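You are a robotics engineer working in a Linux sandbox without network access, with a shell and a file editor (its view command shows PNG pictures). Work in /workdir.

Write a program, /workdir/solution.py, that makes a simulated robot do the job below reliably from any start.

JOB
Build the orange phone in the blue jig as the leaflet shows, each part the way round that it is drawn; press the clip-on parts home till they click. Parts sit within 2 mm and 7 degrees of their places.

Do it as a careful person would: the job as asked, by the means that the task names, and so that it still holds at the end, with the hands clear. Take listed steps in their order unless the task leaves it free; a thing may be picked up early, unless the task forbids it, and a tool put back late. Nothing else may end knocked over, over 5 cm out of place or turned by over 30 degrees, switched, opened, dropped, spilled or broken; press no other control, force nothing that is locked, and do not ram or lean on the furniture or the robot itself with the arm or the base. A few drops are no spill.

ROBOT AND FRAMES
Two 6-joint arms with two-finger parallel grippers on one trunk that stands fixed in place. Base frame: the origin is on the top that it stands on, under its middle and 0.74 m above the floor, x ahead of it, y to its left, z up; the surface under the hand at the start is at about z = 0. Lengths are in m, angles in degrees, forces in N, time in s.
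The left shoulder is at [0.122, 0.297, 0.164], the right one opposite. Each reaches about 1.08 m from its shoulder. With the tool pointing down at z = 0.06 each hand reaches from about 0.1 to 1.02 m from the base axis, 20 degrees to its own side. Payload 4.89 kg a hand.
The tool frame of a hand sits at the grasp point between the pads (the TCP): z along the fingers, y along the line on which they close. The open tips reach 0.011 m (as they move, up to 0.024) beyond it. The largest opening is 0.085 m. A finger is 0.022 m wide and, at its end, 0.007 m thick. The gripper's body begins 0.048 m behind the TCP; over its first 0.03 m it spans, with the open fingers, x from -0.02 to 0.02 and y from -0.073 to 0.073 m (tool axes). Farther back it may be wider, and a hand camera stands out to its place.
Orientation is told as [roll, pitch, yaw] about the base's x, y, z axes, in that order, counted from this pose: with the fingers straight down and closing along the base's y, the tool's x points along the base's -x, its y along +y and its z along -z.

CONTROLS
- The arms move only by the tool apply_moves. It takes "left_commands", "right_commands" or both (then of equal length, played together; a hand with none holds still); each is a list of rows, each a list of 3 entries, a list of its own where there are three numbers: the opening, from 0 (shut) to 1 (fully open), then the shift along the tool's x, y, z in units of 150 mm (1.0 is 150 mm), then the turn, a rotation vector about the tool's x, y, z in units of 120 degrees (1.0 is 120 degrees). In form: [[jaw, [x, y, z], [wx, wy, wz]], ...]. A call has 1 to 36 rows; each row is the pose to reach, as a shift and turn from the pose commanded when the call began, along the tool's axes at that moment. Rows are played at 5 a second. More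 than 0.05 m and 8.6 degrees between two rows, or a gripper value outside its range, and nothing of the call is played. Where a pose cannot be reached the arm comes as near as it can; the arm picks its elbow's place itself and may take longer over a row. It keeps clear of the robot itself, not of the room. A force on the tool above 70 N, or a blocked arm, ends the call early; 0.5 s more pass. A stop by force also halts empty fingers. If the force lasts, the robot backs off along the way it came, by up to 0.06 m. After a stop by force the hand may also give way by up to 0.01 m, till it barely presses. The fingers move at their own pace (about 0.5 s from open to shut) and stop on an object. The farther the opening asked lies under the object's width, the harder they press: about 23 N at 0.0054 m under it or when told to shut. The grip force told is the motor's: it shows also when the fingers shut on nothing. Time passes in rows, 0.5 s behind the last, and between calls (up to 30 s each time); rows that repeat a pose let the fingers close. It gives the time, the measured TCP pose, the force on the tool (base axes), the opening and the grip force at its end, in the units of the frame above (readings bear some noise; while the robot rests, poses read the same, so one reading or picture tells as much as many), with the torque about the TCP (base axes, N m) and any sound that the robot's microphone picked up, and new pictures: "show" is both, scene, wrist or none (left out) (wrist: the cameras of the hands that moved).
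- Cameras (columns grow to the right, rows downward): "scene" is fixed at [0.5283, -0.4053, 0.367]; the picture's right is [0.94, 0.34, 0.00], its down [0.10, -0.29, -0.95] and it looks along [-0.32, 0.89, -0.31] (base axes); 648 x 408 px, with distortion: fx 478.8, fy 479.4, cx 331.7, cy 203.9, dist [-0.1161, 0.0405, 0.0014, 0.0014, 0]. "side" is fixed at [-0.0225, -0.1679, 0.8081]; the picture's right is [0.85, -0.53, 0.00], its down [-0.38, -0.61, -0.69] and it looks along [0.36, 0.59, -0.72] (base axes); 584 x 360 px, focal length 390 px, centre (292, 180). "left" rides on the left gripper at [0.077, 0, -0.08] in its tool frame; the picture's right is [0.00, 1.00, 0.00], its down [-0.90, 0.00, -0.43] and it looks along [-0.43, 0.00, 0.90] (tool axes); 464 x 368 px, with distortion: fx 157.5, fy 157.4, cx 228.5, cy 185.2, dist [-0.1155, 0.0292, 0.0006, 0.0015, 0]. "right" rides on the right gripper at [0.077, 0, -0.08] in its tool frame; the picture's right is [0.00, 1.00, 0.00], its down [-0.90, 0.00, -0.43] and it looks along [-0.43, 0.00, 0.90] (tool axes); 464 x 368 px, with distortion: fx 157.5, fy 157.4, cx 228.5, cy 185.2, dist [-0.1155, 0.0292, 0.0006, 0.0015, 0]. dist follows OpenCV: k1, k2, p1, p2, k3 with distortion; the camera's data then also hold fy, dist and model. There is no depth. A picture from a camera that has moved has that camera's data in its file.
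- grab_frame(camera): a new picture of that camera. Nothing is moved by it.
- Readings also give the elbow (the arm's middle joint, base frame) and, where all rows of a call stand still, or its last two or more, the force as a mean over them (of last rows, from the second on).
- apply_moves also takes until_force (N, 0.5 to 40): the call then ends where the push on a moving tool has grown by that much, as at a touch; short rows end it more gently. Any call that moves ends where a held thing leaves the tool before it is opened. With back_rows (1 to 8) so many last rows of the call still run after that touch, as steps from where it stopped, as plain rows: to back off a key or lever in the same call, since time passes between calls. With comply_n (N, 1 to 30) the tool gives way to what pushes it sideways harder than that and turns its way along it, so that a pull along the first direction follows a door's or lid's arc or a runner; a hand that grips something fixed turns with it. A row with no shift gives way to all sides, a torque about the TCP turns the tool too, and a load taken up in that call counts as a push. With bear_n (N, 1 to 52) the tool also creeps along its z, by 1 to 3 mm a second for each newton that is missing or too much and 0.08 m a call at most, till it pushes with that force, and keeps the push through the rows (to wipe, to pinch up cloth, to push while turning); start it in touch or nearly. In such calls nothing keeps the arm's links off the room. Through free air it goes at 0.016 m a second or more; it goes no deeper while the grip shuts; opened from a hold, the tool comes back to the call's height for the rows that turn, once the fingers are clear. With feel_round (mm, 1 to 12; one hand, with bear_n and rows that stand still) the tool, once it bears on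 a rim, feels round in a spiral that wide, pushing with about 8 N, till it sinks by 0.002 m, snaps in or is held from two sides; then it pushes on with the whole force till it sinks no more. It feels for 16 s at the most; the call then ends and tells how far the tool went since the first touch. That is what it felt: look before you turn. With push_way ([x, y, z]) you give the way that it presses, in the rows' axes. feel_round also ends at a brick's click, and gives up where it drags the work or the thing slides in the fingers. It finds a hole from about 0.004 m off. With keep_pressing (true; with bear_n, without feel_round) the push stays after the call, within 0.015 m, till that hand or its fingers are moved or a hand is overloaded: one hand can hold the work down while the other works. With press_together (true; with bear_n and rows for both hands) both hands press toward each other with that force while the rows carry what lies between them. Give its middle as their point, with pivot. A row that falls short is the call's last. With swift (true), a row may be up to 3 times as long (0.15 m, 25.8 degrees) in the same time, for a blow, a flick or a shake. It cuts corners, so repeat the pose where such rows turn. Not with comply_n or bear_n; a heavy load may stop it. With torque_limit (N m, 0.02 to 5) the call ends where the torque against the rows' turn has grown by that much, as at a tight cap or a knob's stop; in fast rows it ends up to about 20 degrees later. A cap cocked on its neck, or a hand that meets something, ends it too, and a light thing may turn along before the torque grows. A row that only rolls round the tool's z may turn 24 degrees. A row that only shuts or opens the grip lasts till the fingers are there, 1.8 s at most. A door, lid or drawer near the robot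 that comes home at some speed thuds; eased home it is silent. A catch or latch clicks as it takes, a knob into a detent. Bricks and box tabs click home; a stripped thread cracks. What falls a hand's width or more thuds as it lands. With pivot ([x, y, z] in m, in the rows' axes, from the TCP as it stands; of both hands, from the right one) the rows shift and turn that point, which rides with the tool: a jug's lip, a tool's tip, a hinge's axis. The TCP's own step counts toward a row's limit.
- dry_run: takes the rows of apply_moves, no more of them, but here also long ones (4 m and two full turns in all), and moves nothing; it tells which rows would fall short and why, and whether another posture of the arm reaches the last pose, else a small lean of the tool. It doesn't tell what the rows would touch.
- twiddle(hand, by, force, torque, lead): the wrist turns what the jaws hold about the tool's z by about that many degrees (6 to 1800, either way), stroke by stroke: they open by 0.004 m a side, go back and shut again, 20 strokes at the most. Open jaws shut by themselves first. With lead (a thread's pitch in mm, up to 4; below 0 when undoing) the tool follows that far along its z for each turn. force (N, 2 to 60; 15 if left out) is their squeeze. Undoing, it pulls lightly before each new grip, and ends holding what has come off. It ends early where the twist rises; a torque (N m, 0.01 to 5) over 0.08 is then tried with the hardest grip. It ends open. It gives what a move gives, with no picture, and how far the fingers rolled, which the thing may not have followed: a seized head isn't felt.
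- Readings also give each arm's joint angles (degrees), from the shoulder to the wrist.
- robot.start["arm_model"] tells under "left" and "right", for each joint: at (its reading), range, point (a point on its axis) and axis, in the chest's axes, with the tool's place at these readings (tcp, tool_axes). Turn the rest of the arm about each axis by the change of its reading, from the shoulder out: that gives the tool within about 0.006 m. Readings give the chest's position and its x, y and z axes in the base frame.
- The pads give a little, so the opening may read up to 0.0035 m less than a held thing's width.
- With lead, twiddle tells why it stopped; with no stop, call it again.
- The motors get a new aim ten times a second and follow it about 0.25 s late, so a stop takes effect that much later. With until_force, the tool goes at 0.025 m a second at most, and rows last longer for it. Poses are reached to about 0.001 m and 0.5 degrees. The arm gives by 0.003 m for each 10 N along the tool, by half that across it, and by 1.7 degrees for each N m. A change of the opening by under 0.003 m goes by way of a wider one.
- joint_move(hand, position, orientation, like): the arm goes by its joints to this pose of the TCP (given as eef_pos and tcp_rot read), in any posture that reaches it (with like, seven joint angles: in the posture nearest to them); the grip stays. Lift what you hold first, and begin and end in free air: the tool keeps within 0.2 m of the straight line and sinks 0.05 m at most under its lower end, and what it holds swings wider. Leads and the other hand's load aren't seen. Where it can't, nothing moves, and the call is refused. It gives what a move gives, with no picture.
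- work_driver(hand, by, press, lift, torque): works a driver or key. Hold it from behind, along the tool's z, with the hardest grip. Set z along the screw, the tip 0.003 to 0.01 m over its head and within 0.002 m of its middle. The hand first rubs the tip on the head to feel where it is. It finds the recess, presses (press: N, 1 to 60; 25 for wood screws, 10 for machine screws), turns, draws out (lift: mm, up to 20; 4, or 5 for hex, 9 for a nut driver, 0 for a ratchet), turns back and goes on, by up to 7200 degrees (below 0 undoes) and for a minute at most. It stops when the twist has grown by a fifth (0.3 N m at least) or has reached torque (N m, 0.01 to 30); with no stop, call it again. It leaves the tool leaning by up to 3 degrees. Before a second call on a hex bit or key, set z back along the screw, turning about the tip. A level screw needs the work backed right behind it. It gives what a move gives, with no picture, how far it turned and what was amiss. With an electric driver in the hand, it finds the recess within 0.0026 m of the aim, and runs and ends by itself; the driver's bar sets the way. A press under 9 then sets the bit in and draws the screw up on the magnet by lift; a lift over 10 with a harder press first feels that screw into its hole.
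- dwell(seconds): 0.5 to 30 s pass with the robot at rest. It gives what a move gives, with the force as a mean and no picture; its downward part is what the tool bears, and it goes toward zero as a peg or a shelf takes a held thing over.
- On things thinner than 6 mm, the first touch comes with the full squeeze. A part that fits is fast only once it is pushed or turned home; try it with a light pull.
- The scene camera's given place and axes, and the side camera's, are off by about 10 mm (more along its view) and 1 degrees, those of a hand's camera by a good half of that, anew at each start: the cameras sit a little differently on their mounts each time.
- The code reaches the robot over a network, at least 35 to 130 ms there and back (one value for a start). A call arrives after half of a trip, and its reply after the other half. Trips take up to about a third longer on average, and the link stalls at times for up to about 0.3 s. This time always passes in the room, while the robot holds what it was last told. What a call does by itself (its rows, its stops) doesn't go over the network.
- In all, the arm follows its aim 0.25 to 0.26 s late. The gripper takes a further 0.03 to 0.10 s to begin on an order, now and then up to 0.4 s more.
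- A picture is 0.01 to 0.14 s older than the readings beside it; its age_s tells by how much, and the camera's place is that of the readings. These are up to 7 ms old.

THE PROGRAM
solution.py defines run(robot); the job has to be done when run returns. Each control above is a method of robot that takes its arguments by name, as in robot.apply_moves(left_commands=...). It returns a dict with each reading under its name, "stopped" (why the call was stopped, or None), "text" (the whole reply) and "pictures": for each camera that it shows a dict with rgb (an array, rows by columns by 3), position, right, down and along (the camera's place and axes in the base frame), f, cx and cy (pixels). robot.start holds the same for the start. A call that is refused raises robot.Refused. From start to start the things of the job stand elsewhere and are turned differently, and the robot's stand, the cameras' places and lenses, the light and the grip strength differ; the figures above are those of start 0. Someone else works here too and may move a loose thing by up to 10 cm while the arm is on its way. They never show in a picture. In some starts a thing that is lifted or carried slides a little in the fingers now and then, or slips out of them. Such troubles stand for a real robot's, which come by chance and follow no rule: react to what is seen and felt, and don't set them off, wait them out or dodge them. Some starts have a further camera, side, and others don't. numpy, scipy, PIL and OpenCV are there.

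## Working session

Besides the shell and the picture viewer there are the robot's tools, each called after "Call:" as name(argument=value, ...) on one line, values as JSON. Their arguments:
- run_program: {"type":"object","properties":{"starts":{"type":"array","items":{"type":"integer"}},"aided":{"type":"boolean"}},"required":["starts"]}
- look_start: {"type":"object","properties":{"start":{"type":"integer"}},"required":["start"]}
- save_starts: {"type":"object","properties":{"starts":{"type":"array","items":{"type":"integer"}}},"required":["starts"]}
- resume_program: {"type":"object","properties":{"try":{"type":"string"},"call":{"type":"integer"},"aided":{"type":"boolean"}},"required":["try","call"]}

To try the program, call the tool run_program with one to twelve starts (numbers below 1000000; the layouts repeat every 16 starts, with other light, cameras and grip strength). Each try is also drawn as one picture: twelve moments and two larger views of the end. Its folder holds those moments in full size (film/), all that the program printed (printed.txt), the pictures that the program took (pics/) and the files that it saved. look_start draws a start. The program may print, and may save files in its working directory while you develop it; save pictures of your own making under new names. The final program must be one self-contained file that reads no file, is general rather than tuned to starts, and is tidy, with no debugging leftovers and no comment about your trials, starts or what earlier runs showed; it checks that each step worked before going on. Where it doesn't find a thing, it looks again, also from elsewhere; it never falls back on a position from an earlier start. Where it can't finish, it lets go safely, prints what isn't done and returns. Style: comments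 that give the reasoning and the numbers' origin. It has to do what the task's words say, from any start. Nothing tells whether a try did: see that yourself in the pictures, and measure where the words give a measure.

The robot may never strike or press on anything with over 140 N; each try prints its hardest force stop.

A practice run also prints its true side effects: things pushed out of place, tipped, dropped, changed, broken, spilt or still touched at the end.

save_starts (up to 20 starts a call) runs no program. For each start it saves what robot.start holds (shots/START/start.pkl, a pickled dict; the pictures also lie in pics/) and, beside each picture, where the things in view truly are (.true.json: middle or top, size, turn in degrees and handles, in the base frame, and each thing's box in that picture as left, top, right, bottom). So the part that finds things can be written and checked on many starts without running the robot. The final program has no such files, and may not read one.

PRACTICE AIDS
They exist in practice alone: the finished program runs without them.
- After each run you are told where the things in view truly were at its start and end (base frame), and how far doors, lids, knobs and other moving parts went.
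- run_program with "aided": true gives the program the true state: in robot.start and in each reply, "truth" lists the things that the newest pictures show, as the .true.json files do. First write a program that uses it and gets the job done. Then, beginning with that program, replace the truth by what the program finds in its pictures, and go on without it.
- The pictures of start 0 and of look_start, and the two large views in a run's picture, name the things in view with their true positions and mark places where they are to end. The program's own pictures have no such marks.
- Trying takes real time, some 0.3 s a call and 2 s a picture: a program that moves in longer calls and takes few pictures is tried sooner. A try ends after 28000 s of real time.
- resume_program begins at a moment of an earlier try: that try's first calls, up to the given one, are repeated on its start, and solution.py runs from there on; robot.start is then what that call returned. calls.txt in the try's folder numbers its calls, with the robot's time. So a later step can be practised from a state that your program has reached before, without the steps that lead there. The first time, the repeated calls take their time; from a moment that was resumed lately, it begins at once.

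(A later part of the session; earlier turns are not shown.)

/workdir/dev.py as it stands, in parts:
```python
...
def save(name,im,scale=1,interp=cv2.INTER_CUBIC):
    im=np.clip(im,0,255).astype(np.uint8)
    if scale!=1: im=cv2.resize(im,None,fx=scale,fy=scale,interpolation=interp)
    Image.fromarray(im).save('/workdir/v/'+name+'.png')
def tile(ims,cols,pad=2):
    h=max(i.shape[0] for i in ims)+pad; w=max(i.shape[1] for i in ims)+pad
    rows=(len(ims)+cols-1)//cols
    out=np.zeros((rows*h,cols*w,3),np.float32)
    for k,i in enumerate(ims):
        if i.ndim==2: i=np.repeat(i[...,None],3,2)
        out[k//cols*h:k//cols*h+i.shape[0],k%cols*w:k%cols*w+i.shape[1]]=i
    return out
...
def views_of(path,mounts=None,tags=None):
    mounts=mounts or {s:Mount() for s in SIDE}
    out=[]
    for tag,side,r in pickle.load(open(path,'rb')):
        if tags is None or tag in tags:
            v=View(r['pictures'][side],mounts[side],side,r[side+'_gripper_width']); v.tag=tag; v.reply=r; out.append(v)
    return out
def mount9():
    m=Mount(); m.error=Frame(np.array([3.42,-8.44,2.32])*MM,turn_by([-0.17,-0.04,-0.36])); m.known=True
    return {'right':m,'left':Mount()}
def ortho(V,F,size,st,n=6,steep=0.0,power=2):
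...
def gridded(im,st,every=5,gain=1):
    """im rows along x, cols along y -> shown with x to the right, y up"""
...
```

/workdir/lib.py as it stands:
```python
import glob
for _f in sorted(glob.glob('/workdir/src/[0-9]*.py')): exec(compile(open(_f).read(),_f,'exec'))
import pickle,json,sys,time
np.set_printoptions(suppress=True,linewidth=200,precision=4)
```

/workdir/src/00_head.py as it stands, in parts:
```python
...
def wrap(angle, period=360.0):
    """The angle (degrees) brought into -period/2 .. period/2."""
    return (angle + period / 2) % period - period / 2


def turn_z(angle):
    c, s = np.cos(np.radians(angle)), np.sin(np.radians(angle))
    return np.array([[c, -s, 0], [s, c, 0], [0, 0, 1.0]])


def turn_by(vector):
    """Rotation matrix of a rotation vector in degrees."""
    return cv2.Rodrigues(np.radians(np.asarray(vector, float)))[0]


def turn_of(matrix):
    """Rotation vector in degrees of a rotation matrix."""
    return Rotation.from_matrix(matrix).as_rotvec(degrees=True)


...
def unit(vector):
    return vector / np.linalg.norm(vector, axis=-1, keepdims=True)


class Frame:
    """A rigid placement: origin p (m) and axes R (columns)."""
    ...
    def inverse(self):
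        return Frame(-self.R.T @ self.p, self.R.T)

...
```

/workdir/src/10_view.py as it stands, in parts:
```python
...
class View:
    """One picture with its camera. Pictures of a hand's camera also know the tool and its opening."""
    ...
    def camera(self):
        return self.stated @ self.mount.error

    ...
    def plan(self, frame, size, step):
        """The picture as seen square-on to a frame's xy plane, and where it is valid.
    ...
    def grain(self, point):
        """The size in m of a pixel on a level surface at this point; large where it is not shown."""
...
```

View /workdir/v/a.png

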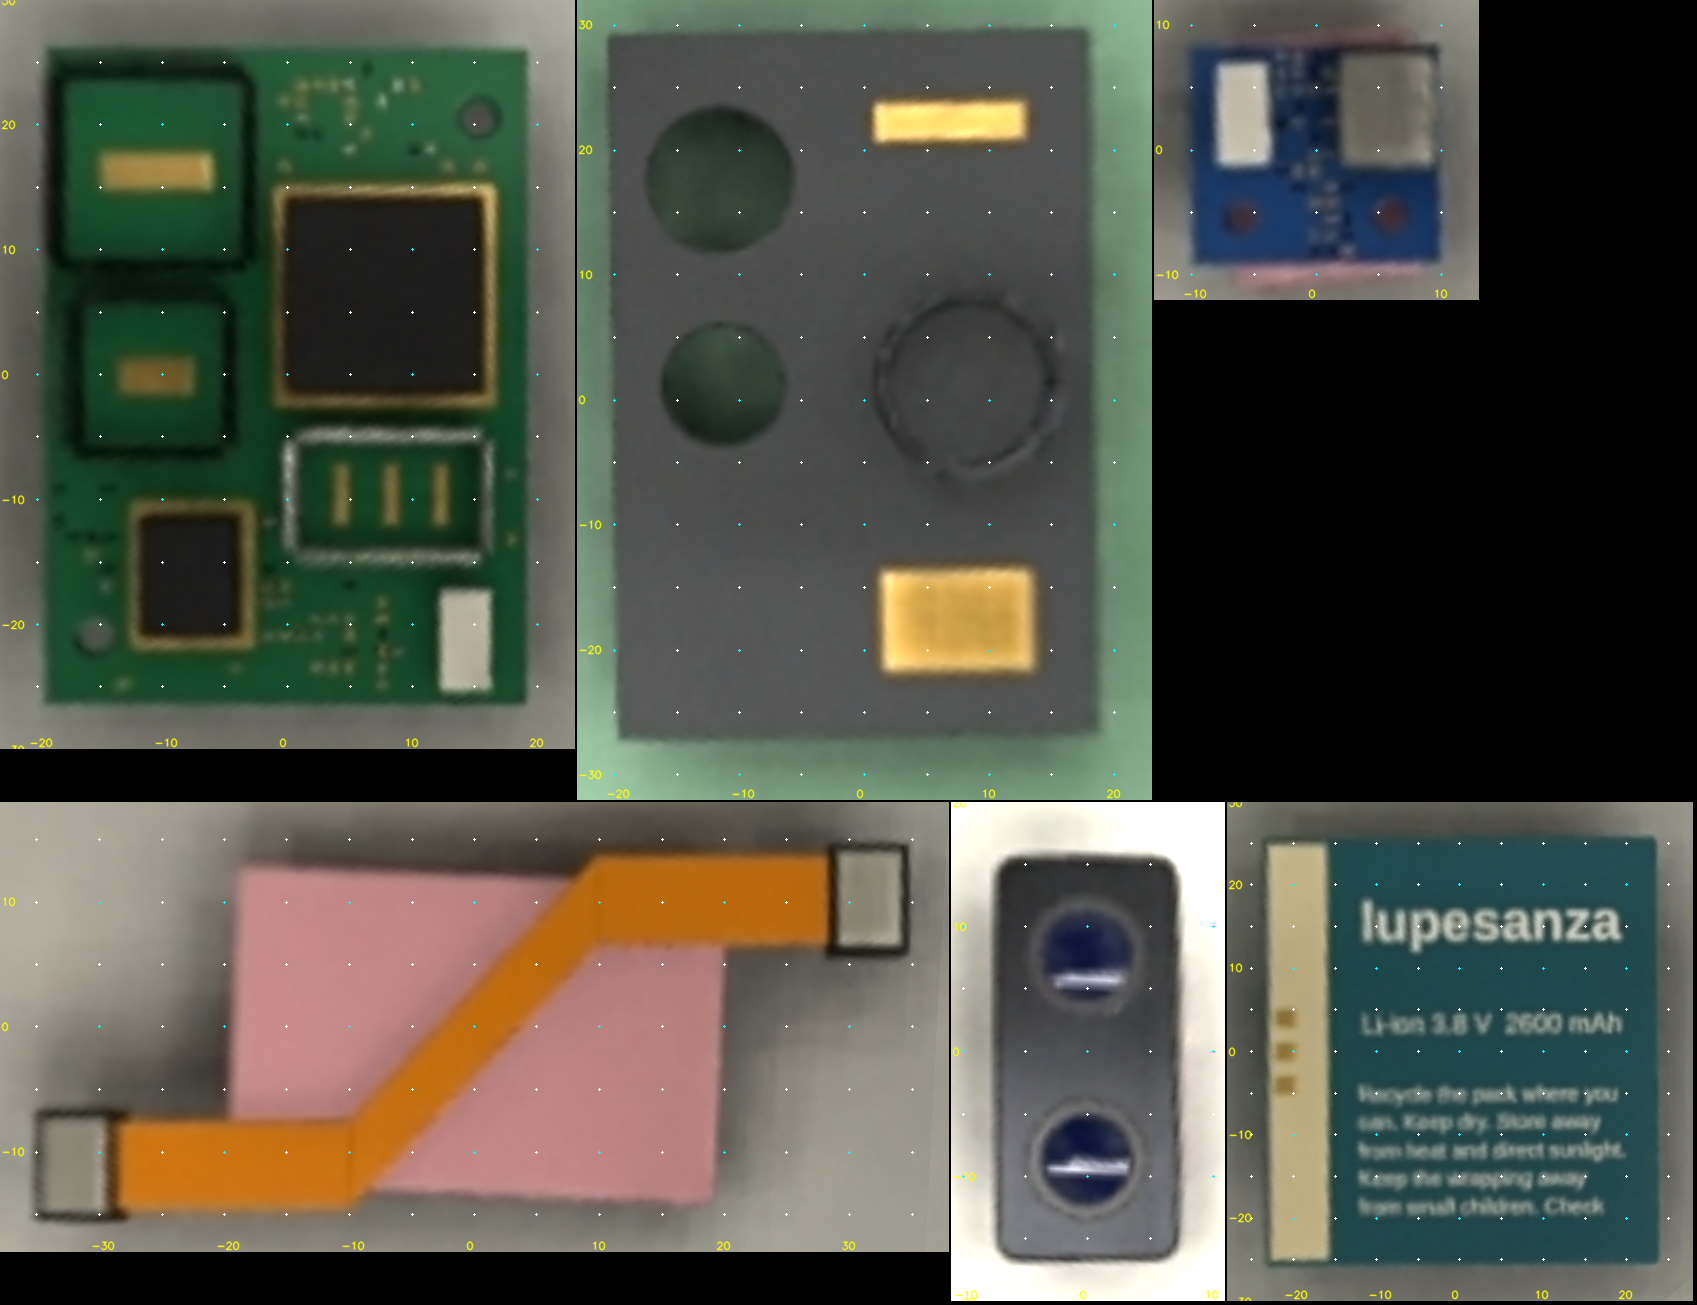

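```bash
cd /workdir && python - <<'EOF'
from dev import *
V=views_of('runs/012_start9/log.pkl',mount9())+views_of('runs/010_start9/log.pkl',mount9())+views_of('runs/005_start9/log.pkl',mount9())
def o(p,yaw,size,gain=1.5,n=3,st=0.0001,steep=0.93,R=np.eye(3)): return gridded(ortho(V,Frame(p,turn_z(yaw)@R),(int(size[0]*MM/st),int(size[1]*MM/st)),st,n=n,steep=steep),st,gain=gain)
a=o((0.3305,-0.0655,.0085),-90,(210,120),st=0.00015,n=1,steep=0.97)
b=o((0.445,0.345,.015),165,(156,80),st=0.00015,n=2,steep=0.9,R=turn_by([0,-2.4,0]))
c=o((0.117,-0.069,.0088),-90,(30,66),st=0.00012,n=2,steep=0.8)
bot=np.hstack([np.pad(i,((0,560-i.shape[0]),(0,2),(0,0))) for i in (b,c)])
save('a',tile([a,bot],1)[:1365])
EOF
```

```text
(no output)
```

View /workdir/v/a.png

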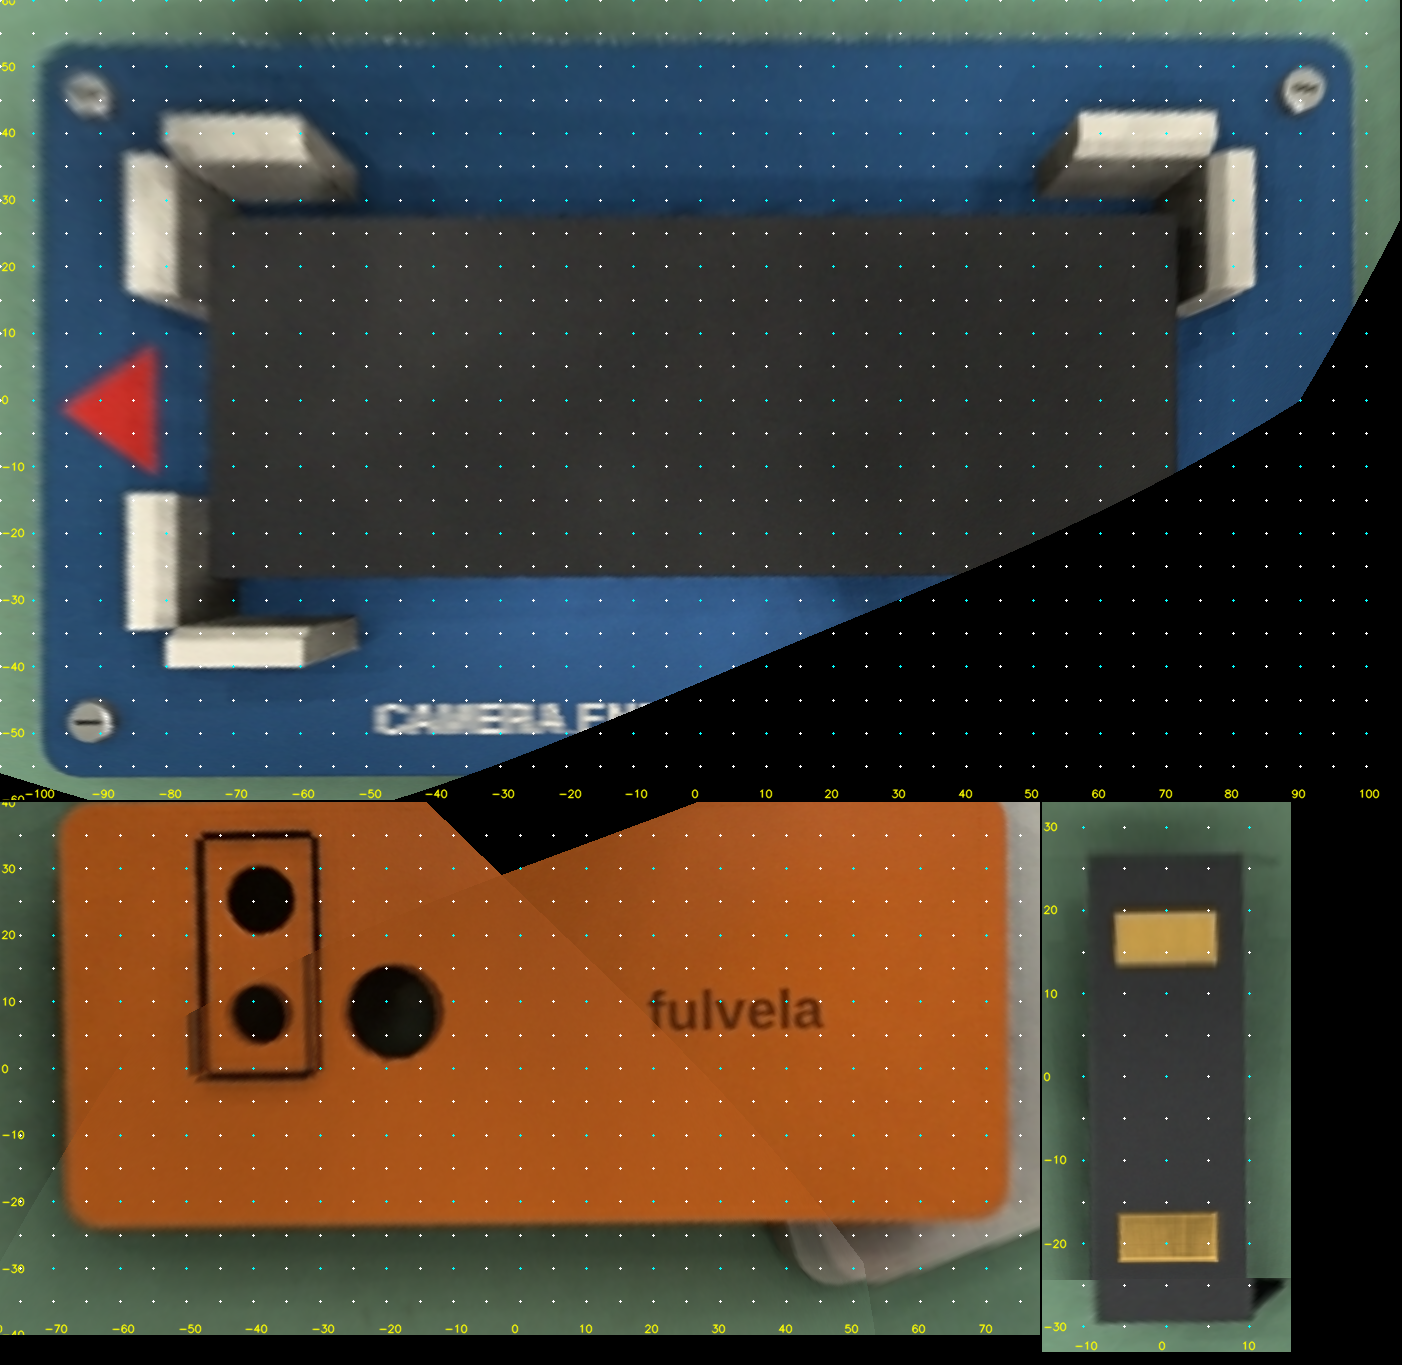

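```bash
cd /workdir && cat > src/30_fit.py <<'EOF'
# ----------------------------------------------------------------------------------------------
# Shapes, and fitting them to pictures
# ----------------------------------------------------------------------------------------------
def box(x, y, length, width, corner=0.0):
    """Outline (mm) of a rectangle about x, y with rounded corners."""
    angles = np.radians([q * 90 + a for q in range(4) for a in ((0, 22.5, 45, 67.5, 90) if corner else (45,))])
    signs = np.repeat([[1, 1], [-1, 1], [-1, -1], [1, -1]], len(angles) // 4, 0)
    return [x, y] + signs * [length / 2 - corner, width / 2 - corner] + corner * np.c_[np.cos(angles), np.sin(angles)]


def disc(x, y, diameter):
    angles = np.radians(np.arange(0, 360, 15))
    return [x, y] + diameter / 2 * np.c_[np.cos(angles), np.sin(angles)]


def solid(outline, bottom, top, colour, foot=None):
    """A convex block between two heights (mm); foot is its outline at the bottom, if that differs."""
    rings = [np.c_[ring, np.full(len(ring), z)] * MM for ring, z in ((outline, top), (outline if foot is None else foot, bottom))]
    return [(*rings, colour)]


def mark(outline, height, colour):
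    """A flat print, or a hole, on a face."""
    return solid(outline, height + 0.01, height + 0.01, colour)


class Shape:
    """Blocks in a part's own axes: x along the phone to its bottom end, z up from the part's foot.

    level is the height (mm) of the face that shows most.
    """

    FINE = 3            # samples per cell and axis when drawing
    SIDE_SHADE = 0.6    # upright faces get about this share of a top face's light

    def __init__(self, level, *solids):
        self.level = level * MM
        self.solids = sorted(sum(solids, []), key=lambda s: s[0][0, 2])
        self.colours = ["ground"] + sorted({colour for _, _, colour in self.solids})
        self.points = np.vstack([ring for top, foot, _ in self.solids for ring in (top, foot)])

    def cast(self, points, eye):
        """Where the rays from the eye through these points meet the level."""
        return eye[:2] + (points[:, :2] - eye[:2]) * (eye[2] - self.level) / np.maximum(eye[2] - points[:, 2:], MM)

    def draw(self, eye, middle, size, step):
        """Each colour's share of each cell of a plan (as View.plan gives it), seen from the eye."""
        canvas = np.zeros(np.multiply(size, self.FINE), np.uint8)
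        origin = (np.array(canvas.shape) - 1) / 2
        for top, foot, colour in self.solids:
            rings = [((self.cast(ring, eye) - middle) * self.FINE / step + origin)[:, ::-1] for ring in (top, foot)]
            # Filling includes the outline's own samples, so it is drawn in by half a sample.
            rings = [((r - 0.5 * np.sign(np.round(r - r.mean(0), 3))) * 16).round().astype(np.int32) for r in rings]
            index = 2 * self.colours.index(colour)
            if foot[0, 2] < top[0, 2]:
                cv2.fillConvexPoly(canvas, cv2.convexHull(np.vstack(rings)), index + 1, shift=4)
            cv2.fillConvexPoly(canvas, rings[0], index, shift=4)
        rows, columns = np.ogrid[:canvas.shape[0], :canvas.shape[1]]
        count = 2 * len(self.colours)
        cells = (rows // self.FINE * size[1] + columns // self.FINE) * count + canvas
        shares = np.bincount(cells.ravel(), minlength=size[0] * size[1] * count).reshape(*size, count)
        shares = shares.astype(np.float32) / self.FINE ** 2
        return shares[..., ::2] + self.SIDE_SHADE * shares[..., 1::2]


def blur(image, sigma):
    return cv2.GaussianBlur(image, (0, 0), sigma).reshape(image.shape)


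class Comparison:
    """A shape drawn at a pose and compared with a view.

    Each colour's value is solved for, and only detail of about the size soft (m) or a pixel is
    compared, so light, colour cast, gloss and soft shadows hardly matter. Gives the normal equations
    (weight, pull) for a small shift and turn of the shape about its origin in the base's axes.
    """

    def __init__(self, view, shape, pose, soft=0.0):
        eye = pose.inverse()(view.camera.p)
        pixel = np.linalg.norm(eye - [0, 0, shape.level]) / view.focal[0]
        sigma = np.hypot(0.7 * pixel, soft)
        step = max(sigma, 0.25 * MM)
        outline = shape.cast(shape.points, eye)
        low, high = outline.min(0) - 5 * sigma, outline.max(0) + 5 * sigma
        middle, size = (low + high) / 2, np.minimum((high - low) / step, 900).astype(int) + 1
        image, valid = view.plan(pose @ Frame([*middle, shape.level]), size, step)
        if soft:
            fine, _ = view.plan(pose @ Frame([*middle, shape.level]), 3 * size, step / 3)
            image = cv2.resize(blur(fine, 3 * soft / step), image.shape[1::-1], interpolation=cv2.INTER_AREA)
        shares = blur(shape.draw(eye, middle, size, step), sigma / step)
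        valid = cv2.erode(valid.astype(np.uint8), np.ones((5, 5), np.uint8)) > 0
        valid &= blur(shares[..., 0], 1.5) < 0.995
        self.shown = np.sum(valid * (1 - shares[..., 0])) / np.sum(1 - shares[..., 0])
        self.weight, self.pull, self.explained = np.zeros((6, 6)), np.zeros(6), 0.0
        if valid.sum() < 40:
            return
        means = (shares[valid] ** 3).T @ image[valid] / ((shares[valid] ** 3).sum(0)[:, None] + 1e-9)
        detail, layers = [a - 0.97 * blur(a, 2.5 * sigma / step) for a in (image, shares)]
        seen, drawn = detail[valid], layers[valid]
        trust = np.ones((len(seen), 1), np.float32)
        for _ in range(2):
            ridge = 0.15 * np.eye(len(means))
            colours = np.linalg.solve(drawn.T @ (drawn * trust) + ridge, drawn.T @ (seen * trust) + ridge @ means)
            miss = seen - drawn @ colours.astype(np.float32)
            energy = np.zeros(size, np.float32)
            energy[valid] = (miss ** 2).sum(1)
            # Glints, neighbours and hard shadows leave large misses; those places count less.
            scale = 2 * energy[valid].mean() + 3.0
            trust = 1 / (1 + blur(energy, 1.0)[valid][:, None] / scale)
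        predicted = layers @ colours.astype(np.float32)
        slopes = [cv2.Sobel(predicted, cv2.CV_32F, dx, 1 - dx, ksize=1)[valid] / (2 * step) for dx in (0, 1)]
        x, y = ((np.argwhere(valid) - (size - 1) / 2) * step + middle).T
        z, one, nil = shape.level + 0 * x, 1 + 0 * x, 0 * x
        rise = np.stack([nil, nil, one, y, -x, nil], 1) / (eye[2] - shape.level)
        motion = [np.stack([one, nil, nil, nil, z, -y], 1) + rise * (x - eye[0])[:, None],
                  np.stack([nil, one, nil, -z, nil, x], 1) + rise * (y - eye[1])[:, None]]
        # Neighbouring cells share their errors, so about ten of them count as one measurement.
        trust = trust[:, 0] / (10 * np.sum(trust * miss ** 2) / trust.sum() + 10)
        for slope, moves in zip(slopes, motion):
            self.pull -= moves.T @ (trust * (slope * miss).sum(1))
            for other_slope, other_moves in zip(slopes, motion):
                self.weight += moves.T @ (other_moves * (trust * (slope * other_slope).sum(1))[:, None])
        axes = np.kron(np.eye(2), pose.R)
        self.weight, self.pull = axes @ self.weight @ axes.T, axes @ self.pull
        self.explained = 1 - np.sum(miss ** 2) / np.sum((seen - seen.mean(0)) ** 2)
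        self.colours, self.image, self.shares, self.valid = colours, image, shares, valid
        self.detail, self.predicted = detail, predicted


def nudged(pose, change):
    """A pose shifted and turned about its origin by a six-vector (m, radians; base axes)."""
    return Frame(pose.p + change[:3], turn_by(np.degrees(change[3:])) @ pose.R)


def offset(pose, reference):
    return np.r_[pose.p - reference.p, np.radians(turn_of(pose.R @ reference.R.T))]


def fit(views, shape, guess, doubt, softs=(1.2 * MM, 0.6 * MM, 0.0)):
    """The pose at which the shape agrees best with the views, and the last comparisons.

    doubt is how far the guess may be off: sideways, in height (m), in tilt and in yaw (degrees).
    """
    prior = np.diag(1 / np.array([doubt[0], doubt[0], doubt[1], *np.radians([doubt[2], doubt[2], doubt[3]])]) ** 2)
    pose, reach = guess, np.linalg.norm(shape.points, axis=1).max()
    for soft in softs:
        for _ in range(6):
            compared = [Comparison(view, shape, pose, soft) for view in views]
            change = np.linalg.solve(prior + sum(c.weight for c in compared),
                                     sum(c.pull for c in compared) - prior @ offset(pose, guess))
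            moved = np.linalg.norm(change[:3]) + reach * np.linalg.norm(change[3:])
            pose = nudged(pose, change * min(1.0, (2 * soft + MM) / (moved + 1e-9)))
            if moved < 0.03 * MM + 0.15 * soft:
                break
    return pose, compared
EOF
cat > models0.py <<'EOF'
from dev import *
def funnel(outline,z0,z1,colour,lean=0.6,thick=0.6,sides=None):
    """Walls round an outline that lean outward."""
    walls=[]
    for i,(a,b) in enumerate(zip(outline,np.roll(outline,-1,0))):
        out=unit(np.array([b[1]-a[1],a[0]-b[0]]))
        foot=np.array([a,b,b+thick*out,a+thick*out])
        walls+=solid(foot+lean*out,z0,z1,colour,foot)
    return walls
def wall(a,b,z0,z1,colour,lean=0.6,thick=0.6):
    a,b=np.array(a,float),np.array(b,float); out=unit(np.array([b[1]-a[1],a[0]-b[0]]))
    foot=np.array([a,b,b+thick*out,a+thick*out]); return solid(foot+lean*out,z0,z1,colour,foot)
M={}
def model(name,pose,**params):
    def deco(f): M[name]=(f,params,Frame(pose[:3],turn_z(pose[3]))); return f
    return deco
@model('jack',(0.273,-0.345,.013,-90),L=13,W=9,H=5,l=8.5,w=1.5,y=2,x=0)
def _(L,W,H,l,w,y,x): return Shape(H,solid(box(0,0,L,W),0,H,'red'),*[mark(box(x,s*y,l,w),H,'gold') for s in (1,-1)])
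@model('earpiece',(0.335,-0.345,.013,-91),L=9,W=13,H=5,l=4,w=9)
def _(L,W,H,l,w): return Shape(H,solid(box(0,0,L,W),0,H,'white'),mark(box(0,0,l,w,1.7),H,'grey'))
@model('selfie',(0.459,-0.344,.013,-91),L=10,H=5,d=6.5,h=5.3)
def _(L,H,d,h): return Shape(H,solid(box(0,0,L,L),0,H,'purple'),solid(disc(0,0,d),H,h,'black'))
@model('speaker',(0.273,-0.283,.013,-86),L=17,H=5,d=13)
def _(L,H,d): return Shape(H,solid(box(0,0,L,L),0,H,'black'),mark(disc(0,0,d),H,'grey'))
@model('motor',(0.397,-0.282,.013,-88),D=11,H=4.6,d=8.5)
def _(D,H,d): return Shape(H,solid(disc(0,0,D),0,H,'steel'),mark(disc(0,0,d),H,'blue'))
@model('finger',(0.397,-0.344,.013,-88),D=12,H=4,d=9.5)
def _(D,H,d): return Shape(H,solid(disc(0,0,D),0,H,'green'),mark(disc(0,0,D),H,'steel'),mark(disc(0,0,d),H+.01,'green'))
@model('maincam',(0.272,-0.221,.013,-91),L=14,H=4.6,d=9.5,h=6,e=7)
def _(L,H,d,h,e): return Shape(H,solid(box(0,0,L,L),0,H,'black'),solid(disc(0,0,d),H,h,'ring'),mark(disc(0,0,e),h,'lens'))
@model('wide',(0.458,-0.22,.013,-88),L=11,H=4.6,d=8,h=6)
def _(L,H,d,h): return Shape(H,solid(box(0,0,L,L),0,H,'gold'),solid(disc(0,0,d),H,h,'black'))
@model('square',(0.334,-0.221,.013,-92),L=18,H=4,a=4.5,d=1.2)
def _(L,H,a,d): return Shape(H,solid(box(0,0,L,L),0,H,'steel'),*[mark(disc(i*a,j*a,d),H,'black') for i in (1,-1) for j in (1,-1)])
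@model('copper',(0.459,-0.282,.013,-93),L=10,W=12,H=4,a=2.5,b=3,d=1.2)
def _(L,W,H,a,b,d): return Shape(H,solid(box(0,0,L,W),0,H,'copper'),*[mark(disc(i*a,j*b,d),H,'black') for i in (1,-1) for j in (1,-1)])
@model('card',(0.147,-0.117,0,81),L=14,W=8,H=3.6,l=9,w=4.6,x=0)
def _(L,W,H,l,w,x): return Shape(H,solid(box(0,0,L,W),0,H,'yellow'),mark(box(x,0,l,w),H,'steel'))
@model('camcover',(0.3345,-0.283,.013,-90),L=14.5,W=32.5,H=3.6,y=8.2,d=9.5,e=7.5,d2=9.5,e2=7.5,y2=8.2,h=4)
def _(L,W,H,y,d,e,d2,e2,y2,h): return Shape(H,solid(box(0,0,L,W,2),0,H,'black'),solid(disc(0,y,d),H,h,'ring'),mark(disc(0,y,e),h,'lens'),solid(disc(0,-y2,d2),H,h,'ring'),mark(disc(0,-y2,e2),h,'lens'))
@model('battery',(0.273,0.353,.013,-84),L=48,W=52,H=5.4,x=-19.6,l=7.3,w=51)
def _(L,W,H,x,l,w): return Shape(H,solid(box(0,0,L,W),0,H,'teal'),mark(box(x,0,l,w),H,'cream'))
@model('port',(0.282,0.143,.013,-92),L=20,W=18,H=1.6,hx=6,hy=-5.3,hd=3,cx=-5.8,cy=3,cl=4,cw=8,ch=3,ux=5.7,uy=3,ul=7,uw=9,uh=4.6)
def _(L,W,H,hx,hy,hd,cx,cy,cl,cw,ch,ux,uy,ul,uw,uh): return Shape(H,solid(box(0,0,L,W),0,H,'blue'),*[mark(disc(s*hx,hy,hd),H,'hole') for s in (1,-1)],solid(box(cx,cy,cl,cw),H,ch,'white'),solid(box(ux,uy,ul,uw),H,uh,'steel'))
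@model('strip',(0.376,0.172,.012,-85),H=1.9,px=32,py=10.6,pl=6.2,pw=9,ph=2.5,sl=4.6,sw=7.4,k=9.7,w=7)
def _(H,px,py,pl,pw,ph,sl,sw,k,w): return Shape(H,solid(np.array([[-k,-py-w/2],[k,py-w/2],[k,py+w/2],[-k,-py+w/2]]),1,H,'orange'),*[solid(box(s*(k+px)/2,s*py,px-k+.3,w),1,H,'orange')+solid(box(s*px,s*py,pl,pw),0,ph,'black')+mark(box(s*px,s*py,sl,sw),ph,'steel') for s in (1,-1)])
@model('large',(0.2165,-0.1095,0,95.7),L=38.5,W=57,H=8.8,cx=-11,cy=16.5,cd=12,wd=10,gx=7.5,g1=21,g1w=3.2,g2=-19,g2w=8,gl=12,rx=8.5,rd=12.8,rh=10.5)
def _(L,W,H,cx,cy,cd,wd,gx,g1,g1w,g2,g2w,gl,rx,rd,rh): return Shape(H,*[solid(box(0,s*(W/2-0.9),L-2,1),0,H-.8,'leg') for s in (1,-1)],solid(box(0,0,L,W),H-.8,H,'black'),mark(disc(cx,cy,cd),H,'hole'),mark(disc(cx,0,wd),H,'hole'),mark(box(gx,g1,gl,g1w),H,'gold'),mark(box(gx,g2,gl,g2w),H,'gold'),funnel(disc(rx,0,rd),H,rh,'ring'))
@model('small',(0.116,-0.069,0,-89.3),L=18.5,W=57,H=8.8,g1=18,g2=-18,gl=12,gw=6)
def _(L,W,H,g1,g2,gl,gw): return Shape(H,*[solid(box(0,s*(W/2-0.9),L-2,1),0,H-.8,'leg') for s in (1,-1)],solid(box(0,0,L,W),H-.8,H,'black'),mark(box(0,g1,gl,gw),H,'gold'),mark(box(0,g2,gl,gw),H,'gold'))
@model('board',(0.185,0.184,.013,-86),L=38.5,W=52.5,H=1.6,hx=15.5,hy=21,hd=3.2,cx=-10.5,cy=16.5,ms=14.6,ws=11.6,wh=3.2,bx=8,by=6.5,bl=16,bh=3,sx=-7.5,sy=-16,sl=8,sw=10,kx=8.2,ky=-9.7,kl=14.6,kw=8.6,nx=14.3,ny=-21.2,nh=3)
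def _(L,W,H,hx,hy,hd,cx,cy,ms,ws,wh,bx,by,bl,bh,sx,sy,sl,sw,kx,ky,kl,kw,nx,ny,nh): return Shape(H,solid(box(0,0,L,W),0,H,'board'),*[mark(disc(s*hx,s*hy,hd),H,'hole') for s in (1,-1)],
  funnel(box(cx,cy,ms,ms),H,wh,'black'),funnel(box(cx,0,ws,ws),H,wh,'black'),mark(box(cx,cy,9,3),H,'gold'),mark(box(cx,0,6,3),H,'gold'),
  mark(box(bx,by,bl+2,bl+2),H,'gold'),solid(box(bx,by,bl,bl),H,bh,'chip'),mark(box(sx,sy,sl+2,sw+2),H,'gold'),solid(box(sx,sy,sl,sw),H,bh,'chip'),
  funnel(box(kx,ky,kl,kw),H,wh,'steel'),*[mark(box(kx+i*4,ky,1.2,5),H,'gold') for i in (-1,0,1)],solid(box(nx,ny,4,8),H,nh,'white'))
@model('cover',(0.443,0.3355,.003,165.3),L=141,W=64,H=12,cx=-40.5,cy=16.5,cd=10,wd=8.6,fx=-21,fd=14,kl=15.2,kw=34,kh=1.5)
def _(L,W,H,cx,cy,cd,wd,fx,fd,kl,kw,kh): return Shape(H,solid(box(0,0,L,W,5),0,H,'orange'),mark(disc(cx,cy,cd),H,'hole'),mark(disc(cx,0,wd),H,'hole'),mark(disc(fx,0,fd),H,'hole'),funnel(box(cx,cy/2,kl,kw),H,H+kh,'black'))
@model('jig',(0.3295,-0.0655,0,-89.7),L=197,W=110,H=8,sx=91,sy=47,sd=6.5,sh=9,pl=132,pw=48,ph=16,gx=69.5,gy=31.5,gl=18,gt=4,gh=21,ex=60.5,ey=22,t0=-81.5,t1=-95.5,tw=10)
def _(L,W,H,sx,sy,sd,sh,pl,pw,ph,gx,gy,gl,gt,gh,ex,ey,t0,t1,tw): return Shape(H,solid(box(0,0,L,W,6),0,H,'blue'),mark(np.array([[t0,tw],[t1,0],[t0,-tw]]),H,'red'),solid(box(0,0,pl,pw),H,ph,'black'),
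  *[solid(disc(i*sx,j*sy,sd),H,sh,'steel')+solid(box(i*ex,j*(gy+gt/2),gl,gt),H,gh,'white')+solid(box(i*(gx+gt/2),j*ey,gt,gl),H,gh,'white') for i in (1,-1) for j in (1,-1)])
@model('frame',(0.18,0.311,.013,-87),L=133,W=57,H=4,DL=138,DW=62,dh=2,wh=6,gap=0.6,lean=0.6,thick=0.6,jx=-58,jy=-17,ex=-59,ey=0,sx=-59,sy=17,lx=54.5,ly=16,mx=54,my=-20,bx=17,px=-30,qx=54.5,qy=-8.3,oy=2.7,post=5)
def _(L,W,H,DL,DW,dh,wh,gap,lean,thick,jx,jy,ex,ey,sx,sy,lx,ly,mx,my,bx,px,qx,qy,oy,post):
    f=lambda o:funnel(o,H,wh,'black',lean,thick); w=lambda a,b:wall(a,b,H,wh,'black',lean,thick)
    hx,hy=24+gap/2,26+gap/2
    corners=[]
    for i in (1,-1):
        for j in (1,-1):
            c=(bx+i*hx,j*hy); a=(c[0],c[1]-9*j); b=(c[0]-9*i,c[1])
            corners+=(w(a,c)+w(c,b)) if i*j>0 else (w(c,a)+w(b,c))
    return Shape(H,solid(box(0,0,DL,DW,5),0,dh,'glass'),solid(box(0,0,L,W,4),dh,H,'plate'),mark(np.array([[-32.8,-2],[-40,-7],[-32.8,-12]]),H,'red'),
     f(box(jx,jy,13+gap,9+gap)),f(box(ex,ey,9+gap,13+gap)),f(box(sx,sy,10+gap,10+gap)),f(box(lx,ly,17+gap,17+gap)),f(disc(mx,my,11+gap)),corners,
     *[solid(disc(x,y,4.6),H,post,'post') for x,y in ((px-15.5,21),(px,0),(px+15.5,-21),(qx-6,oy),(qx+6,oy))],
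     *[solid(disc(x,y,4.6),H,post,'gold')+solid(disc(x,y,0.8),post,8,'gold',disc(x,y,2)) for x,y in ((px-15.5,-21),(px+15.5,21),(qx-6,qy),(qx+6,qy))])
def show(cs,scale=3):
    ims=[]
    for c in cs:
        if not hasattr(c,'image'): continue
        ims.append(np.vstack([c.image*1.4,c.shares@c.colours*1.4,128+2*(c.detail-c.predicted)*c.valid[...,None]]).transpose(1,0,2)[::-1])
    return [cv2.resize(i.astype(np.float32),None,fx=scale,fy=scale,interpolation=cv2.INTER_NEAREST) for i in ims]
def best_views(V,p,n=6,steep=0.6,gmax=1.0e-3):
    g=[v.grain(p) if unit(v.camera.p-p)[2]>steep else 1 for v in V]
    return [V[i] for i in np.argsort(g)[:n] if g[i]<gmax]
EOF
python - <<'EOF'
from models0 import *
V=views_of('runs/012_start9/log.pkl',mount9())
ims=[]
for n,(f,pa,pose) in M.items():
    sh=f(**pa); W=best_views(V,pose([0,0,sh.level]))
    t=time.time()
    p,cs=fit(W,sh,pose,(3*MM,1*MM,3 if n=='cover' else 0.3,5))
    singles=[fit([w],sh,p,(3*MM,0.01*MM,0.01,5),(0,))[0] for w in W]
    print('%-9s'%n,(p.p*1000).round(2),round(p.yaw,2),round(p.tilt,2),np.round([c.explained for c in cs],2),'sd',np.std([[*(s.p[:2]*1000),wrap(s.yaw-p.yaw)] for s in singles],0).round(2),round(time.time()-t,1))
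    if len(ims)<24: ims+=show(cs[:1]+cs[-1:],2)
save('a',tile(ims,4))
EOF
```

```text
jack      [ 273.15 -345.46   12.99] -90.16 0.37 [0.55 0.76 0.71] sd [0.05 0.3  0.48] 0.1
earpiece  [ 335.11 -345.02   12.9 ] -90.11 0.2 [0.58 0.55 0.79 0.84 0.55 0.74] sd [0.1  0.19 0.28] 0.1
selfie    [ 459.16 -343.77   12.66] -90.13 0.22 [0.31 0.18 0.23 0.39 0.46 0.6 ] sd [0.21 0.18 1.53] 0.1
speaker   [ 272.58 -283.52   12.73] -85.14 1.35 [0.27 0.58 0.61 0.82 0.75 0.5 ] sd [0.19 0.22 0.55] 0.2
motor     [ 396.6  -282.38   12.83] -81.58 0.33 [0.08 0.16 0.53 0.13 0.5  0.53] sd [0.1  0.1  2.06] 0.2
finger    [ 397.1  -344.31   12.91] -96.15 0.15 [0.25 0.16 0.36 0.11 0.11 0.61] sd [0.11 0.15 2.3 ] 0.2
maincam   [ 271.96 -221.48   12.56] -90.78 1.17 [0.19 0.39 0.37 0.67 0.45 0.53] sd [0.17 0.08 0.59] 0.2
wide      [ 458.07 -219.92   12.87] -85.19 0.56 [0.28 0.15 0.35 0.47] sd [0.1  0.23 2.86] 0.1
square    [ 334.08 -220.81    8.96] -92.37 0.69 [0.05 0.08 0.1  0.08 0.17 0.21] sd [0.36 0.1  0.26] 0.4
copper    [ 458.54 -281.94   12.78] -92.48 0.31 [0.31 0.31 0.38 0.21 0.34] sd [0.16 0.3  1.06] 0.1
card      [ 147.23 -117.76   -0.36] 82.05 0.44 [0.71 0.71 0.73 0.65] sd [0.15 0.17 0.2 ] 0.1
camcover  [ 334.46 -283.05   13.02] -89.64 0.68 [0.55 0.23 0.7  0.4  0.52 0.58] sd [0.09 0.14 0.16] 0.2
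battery   [273.11 353.1   12.42] -83.62 0.78 [0.08 0.13 0.12 0.04 0.09 0.19] sd [0.16 0.13 0.09] 1.2
port      [281.93 142.92  12.36] -91.56 0.63 [0.38 0.39 0.26 0.35 0.23 0.66] sd [0.17 0.14 0.19] 0.3
strip     [375.47 172.11  11.57] -84.81 0.39 [0.32 0.3  0.37 0.42 0.42 0.49] sd [0.08 0.16 0.07] 0.6
large     [ 215.79 -108.71    0.05] 95.98 0.83 [0.42 0.54 0.44 0.43 0.71 0.68] sd [0.14 0.12 0.18] 1.2
small     [115.87 -69.12  -0.3 ] -89.5 0.55 [0.71 0.6 ] sd [0.04 0.12 0.15] 0.1
board     [184.94 184.14  12.67] -85.9 0.11 [0.49 0.46 0.34 0.4  0.7  0.64] sd [0.13 0.06 0.05] 0.8
cover     [439.6  336.76   5.49] 165.35 3.24 [0.52 0.58 0.25 0.49 0.46 0.47] sd [0.23 0.21 0.32] 3.2
jig       [329.55 -65.08  -0.08] -89.76 0.15 [ 0.07 -0.01  0.05 -0.05  0.   -0.05] sd [0.32 0.39 0.19] 9.1
frame     [179.92 311.27  12.28] -86.98 0.22 [0.32 0.44 0.64 0.57 0.57 0.26] sd [0.13 0.28 0.11] 2.4
```

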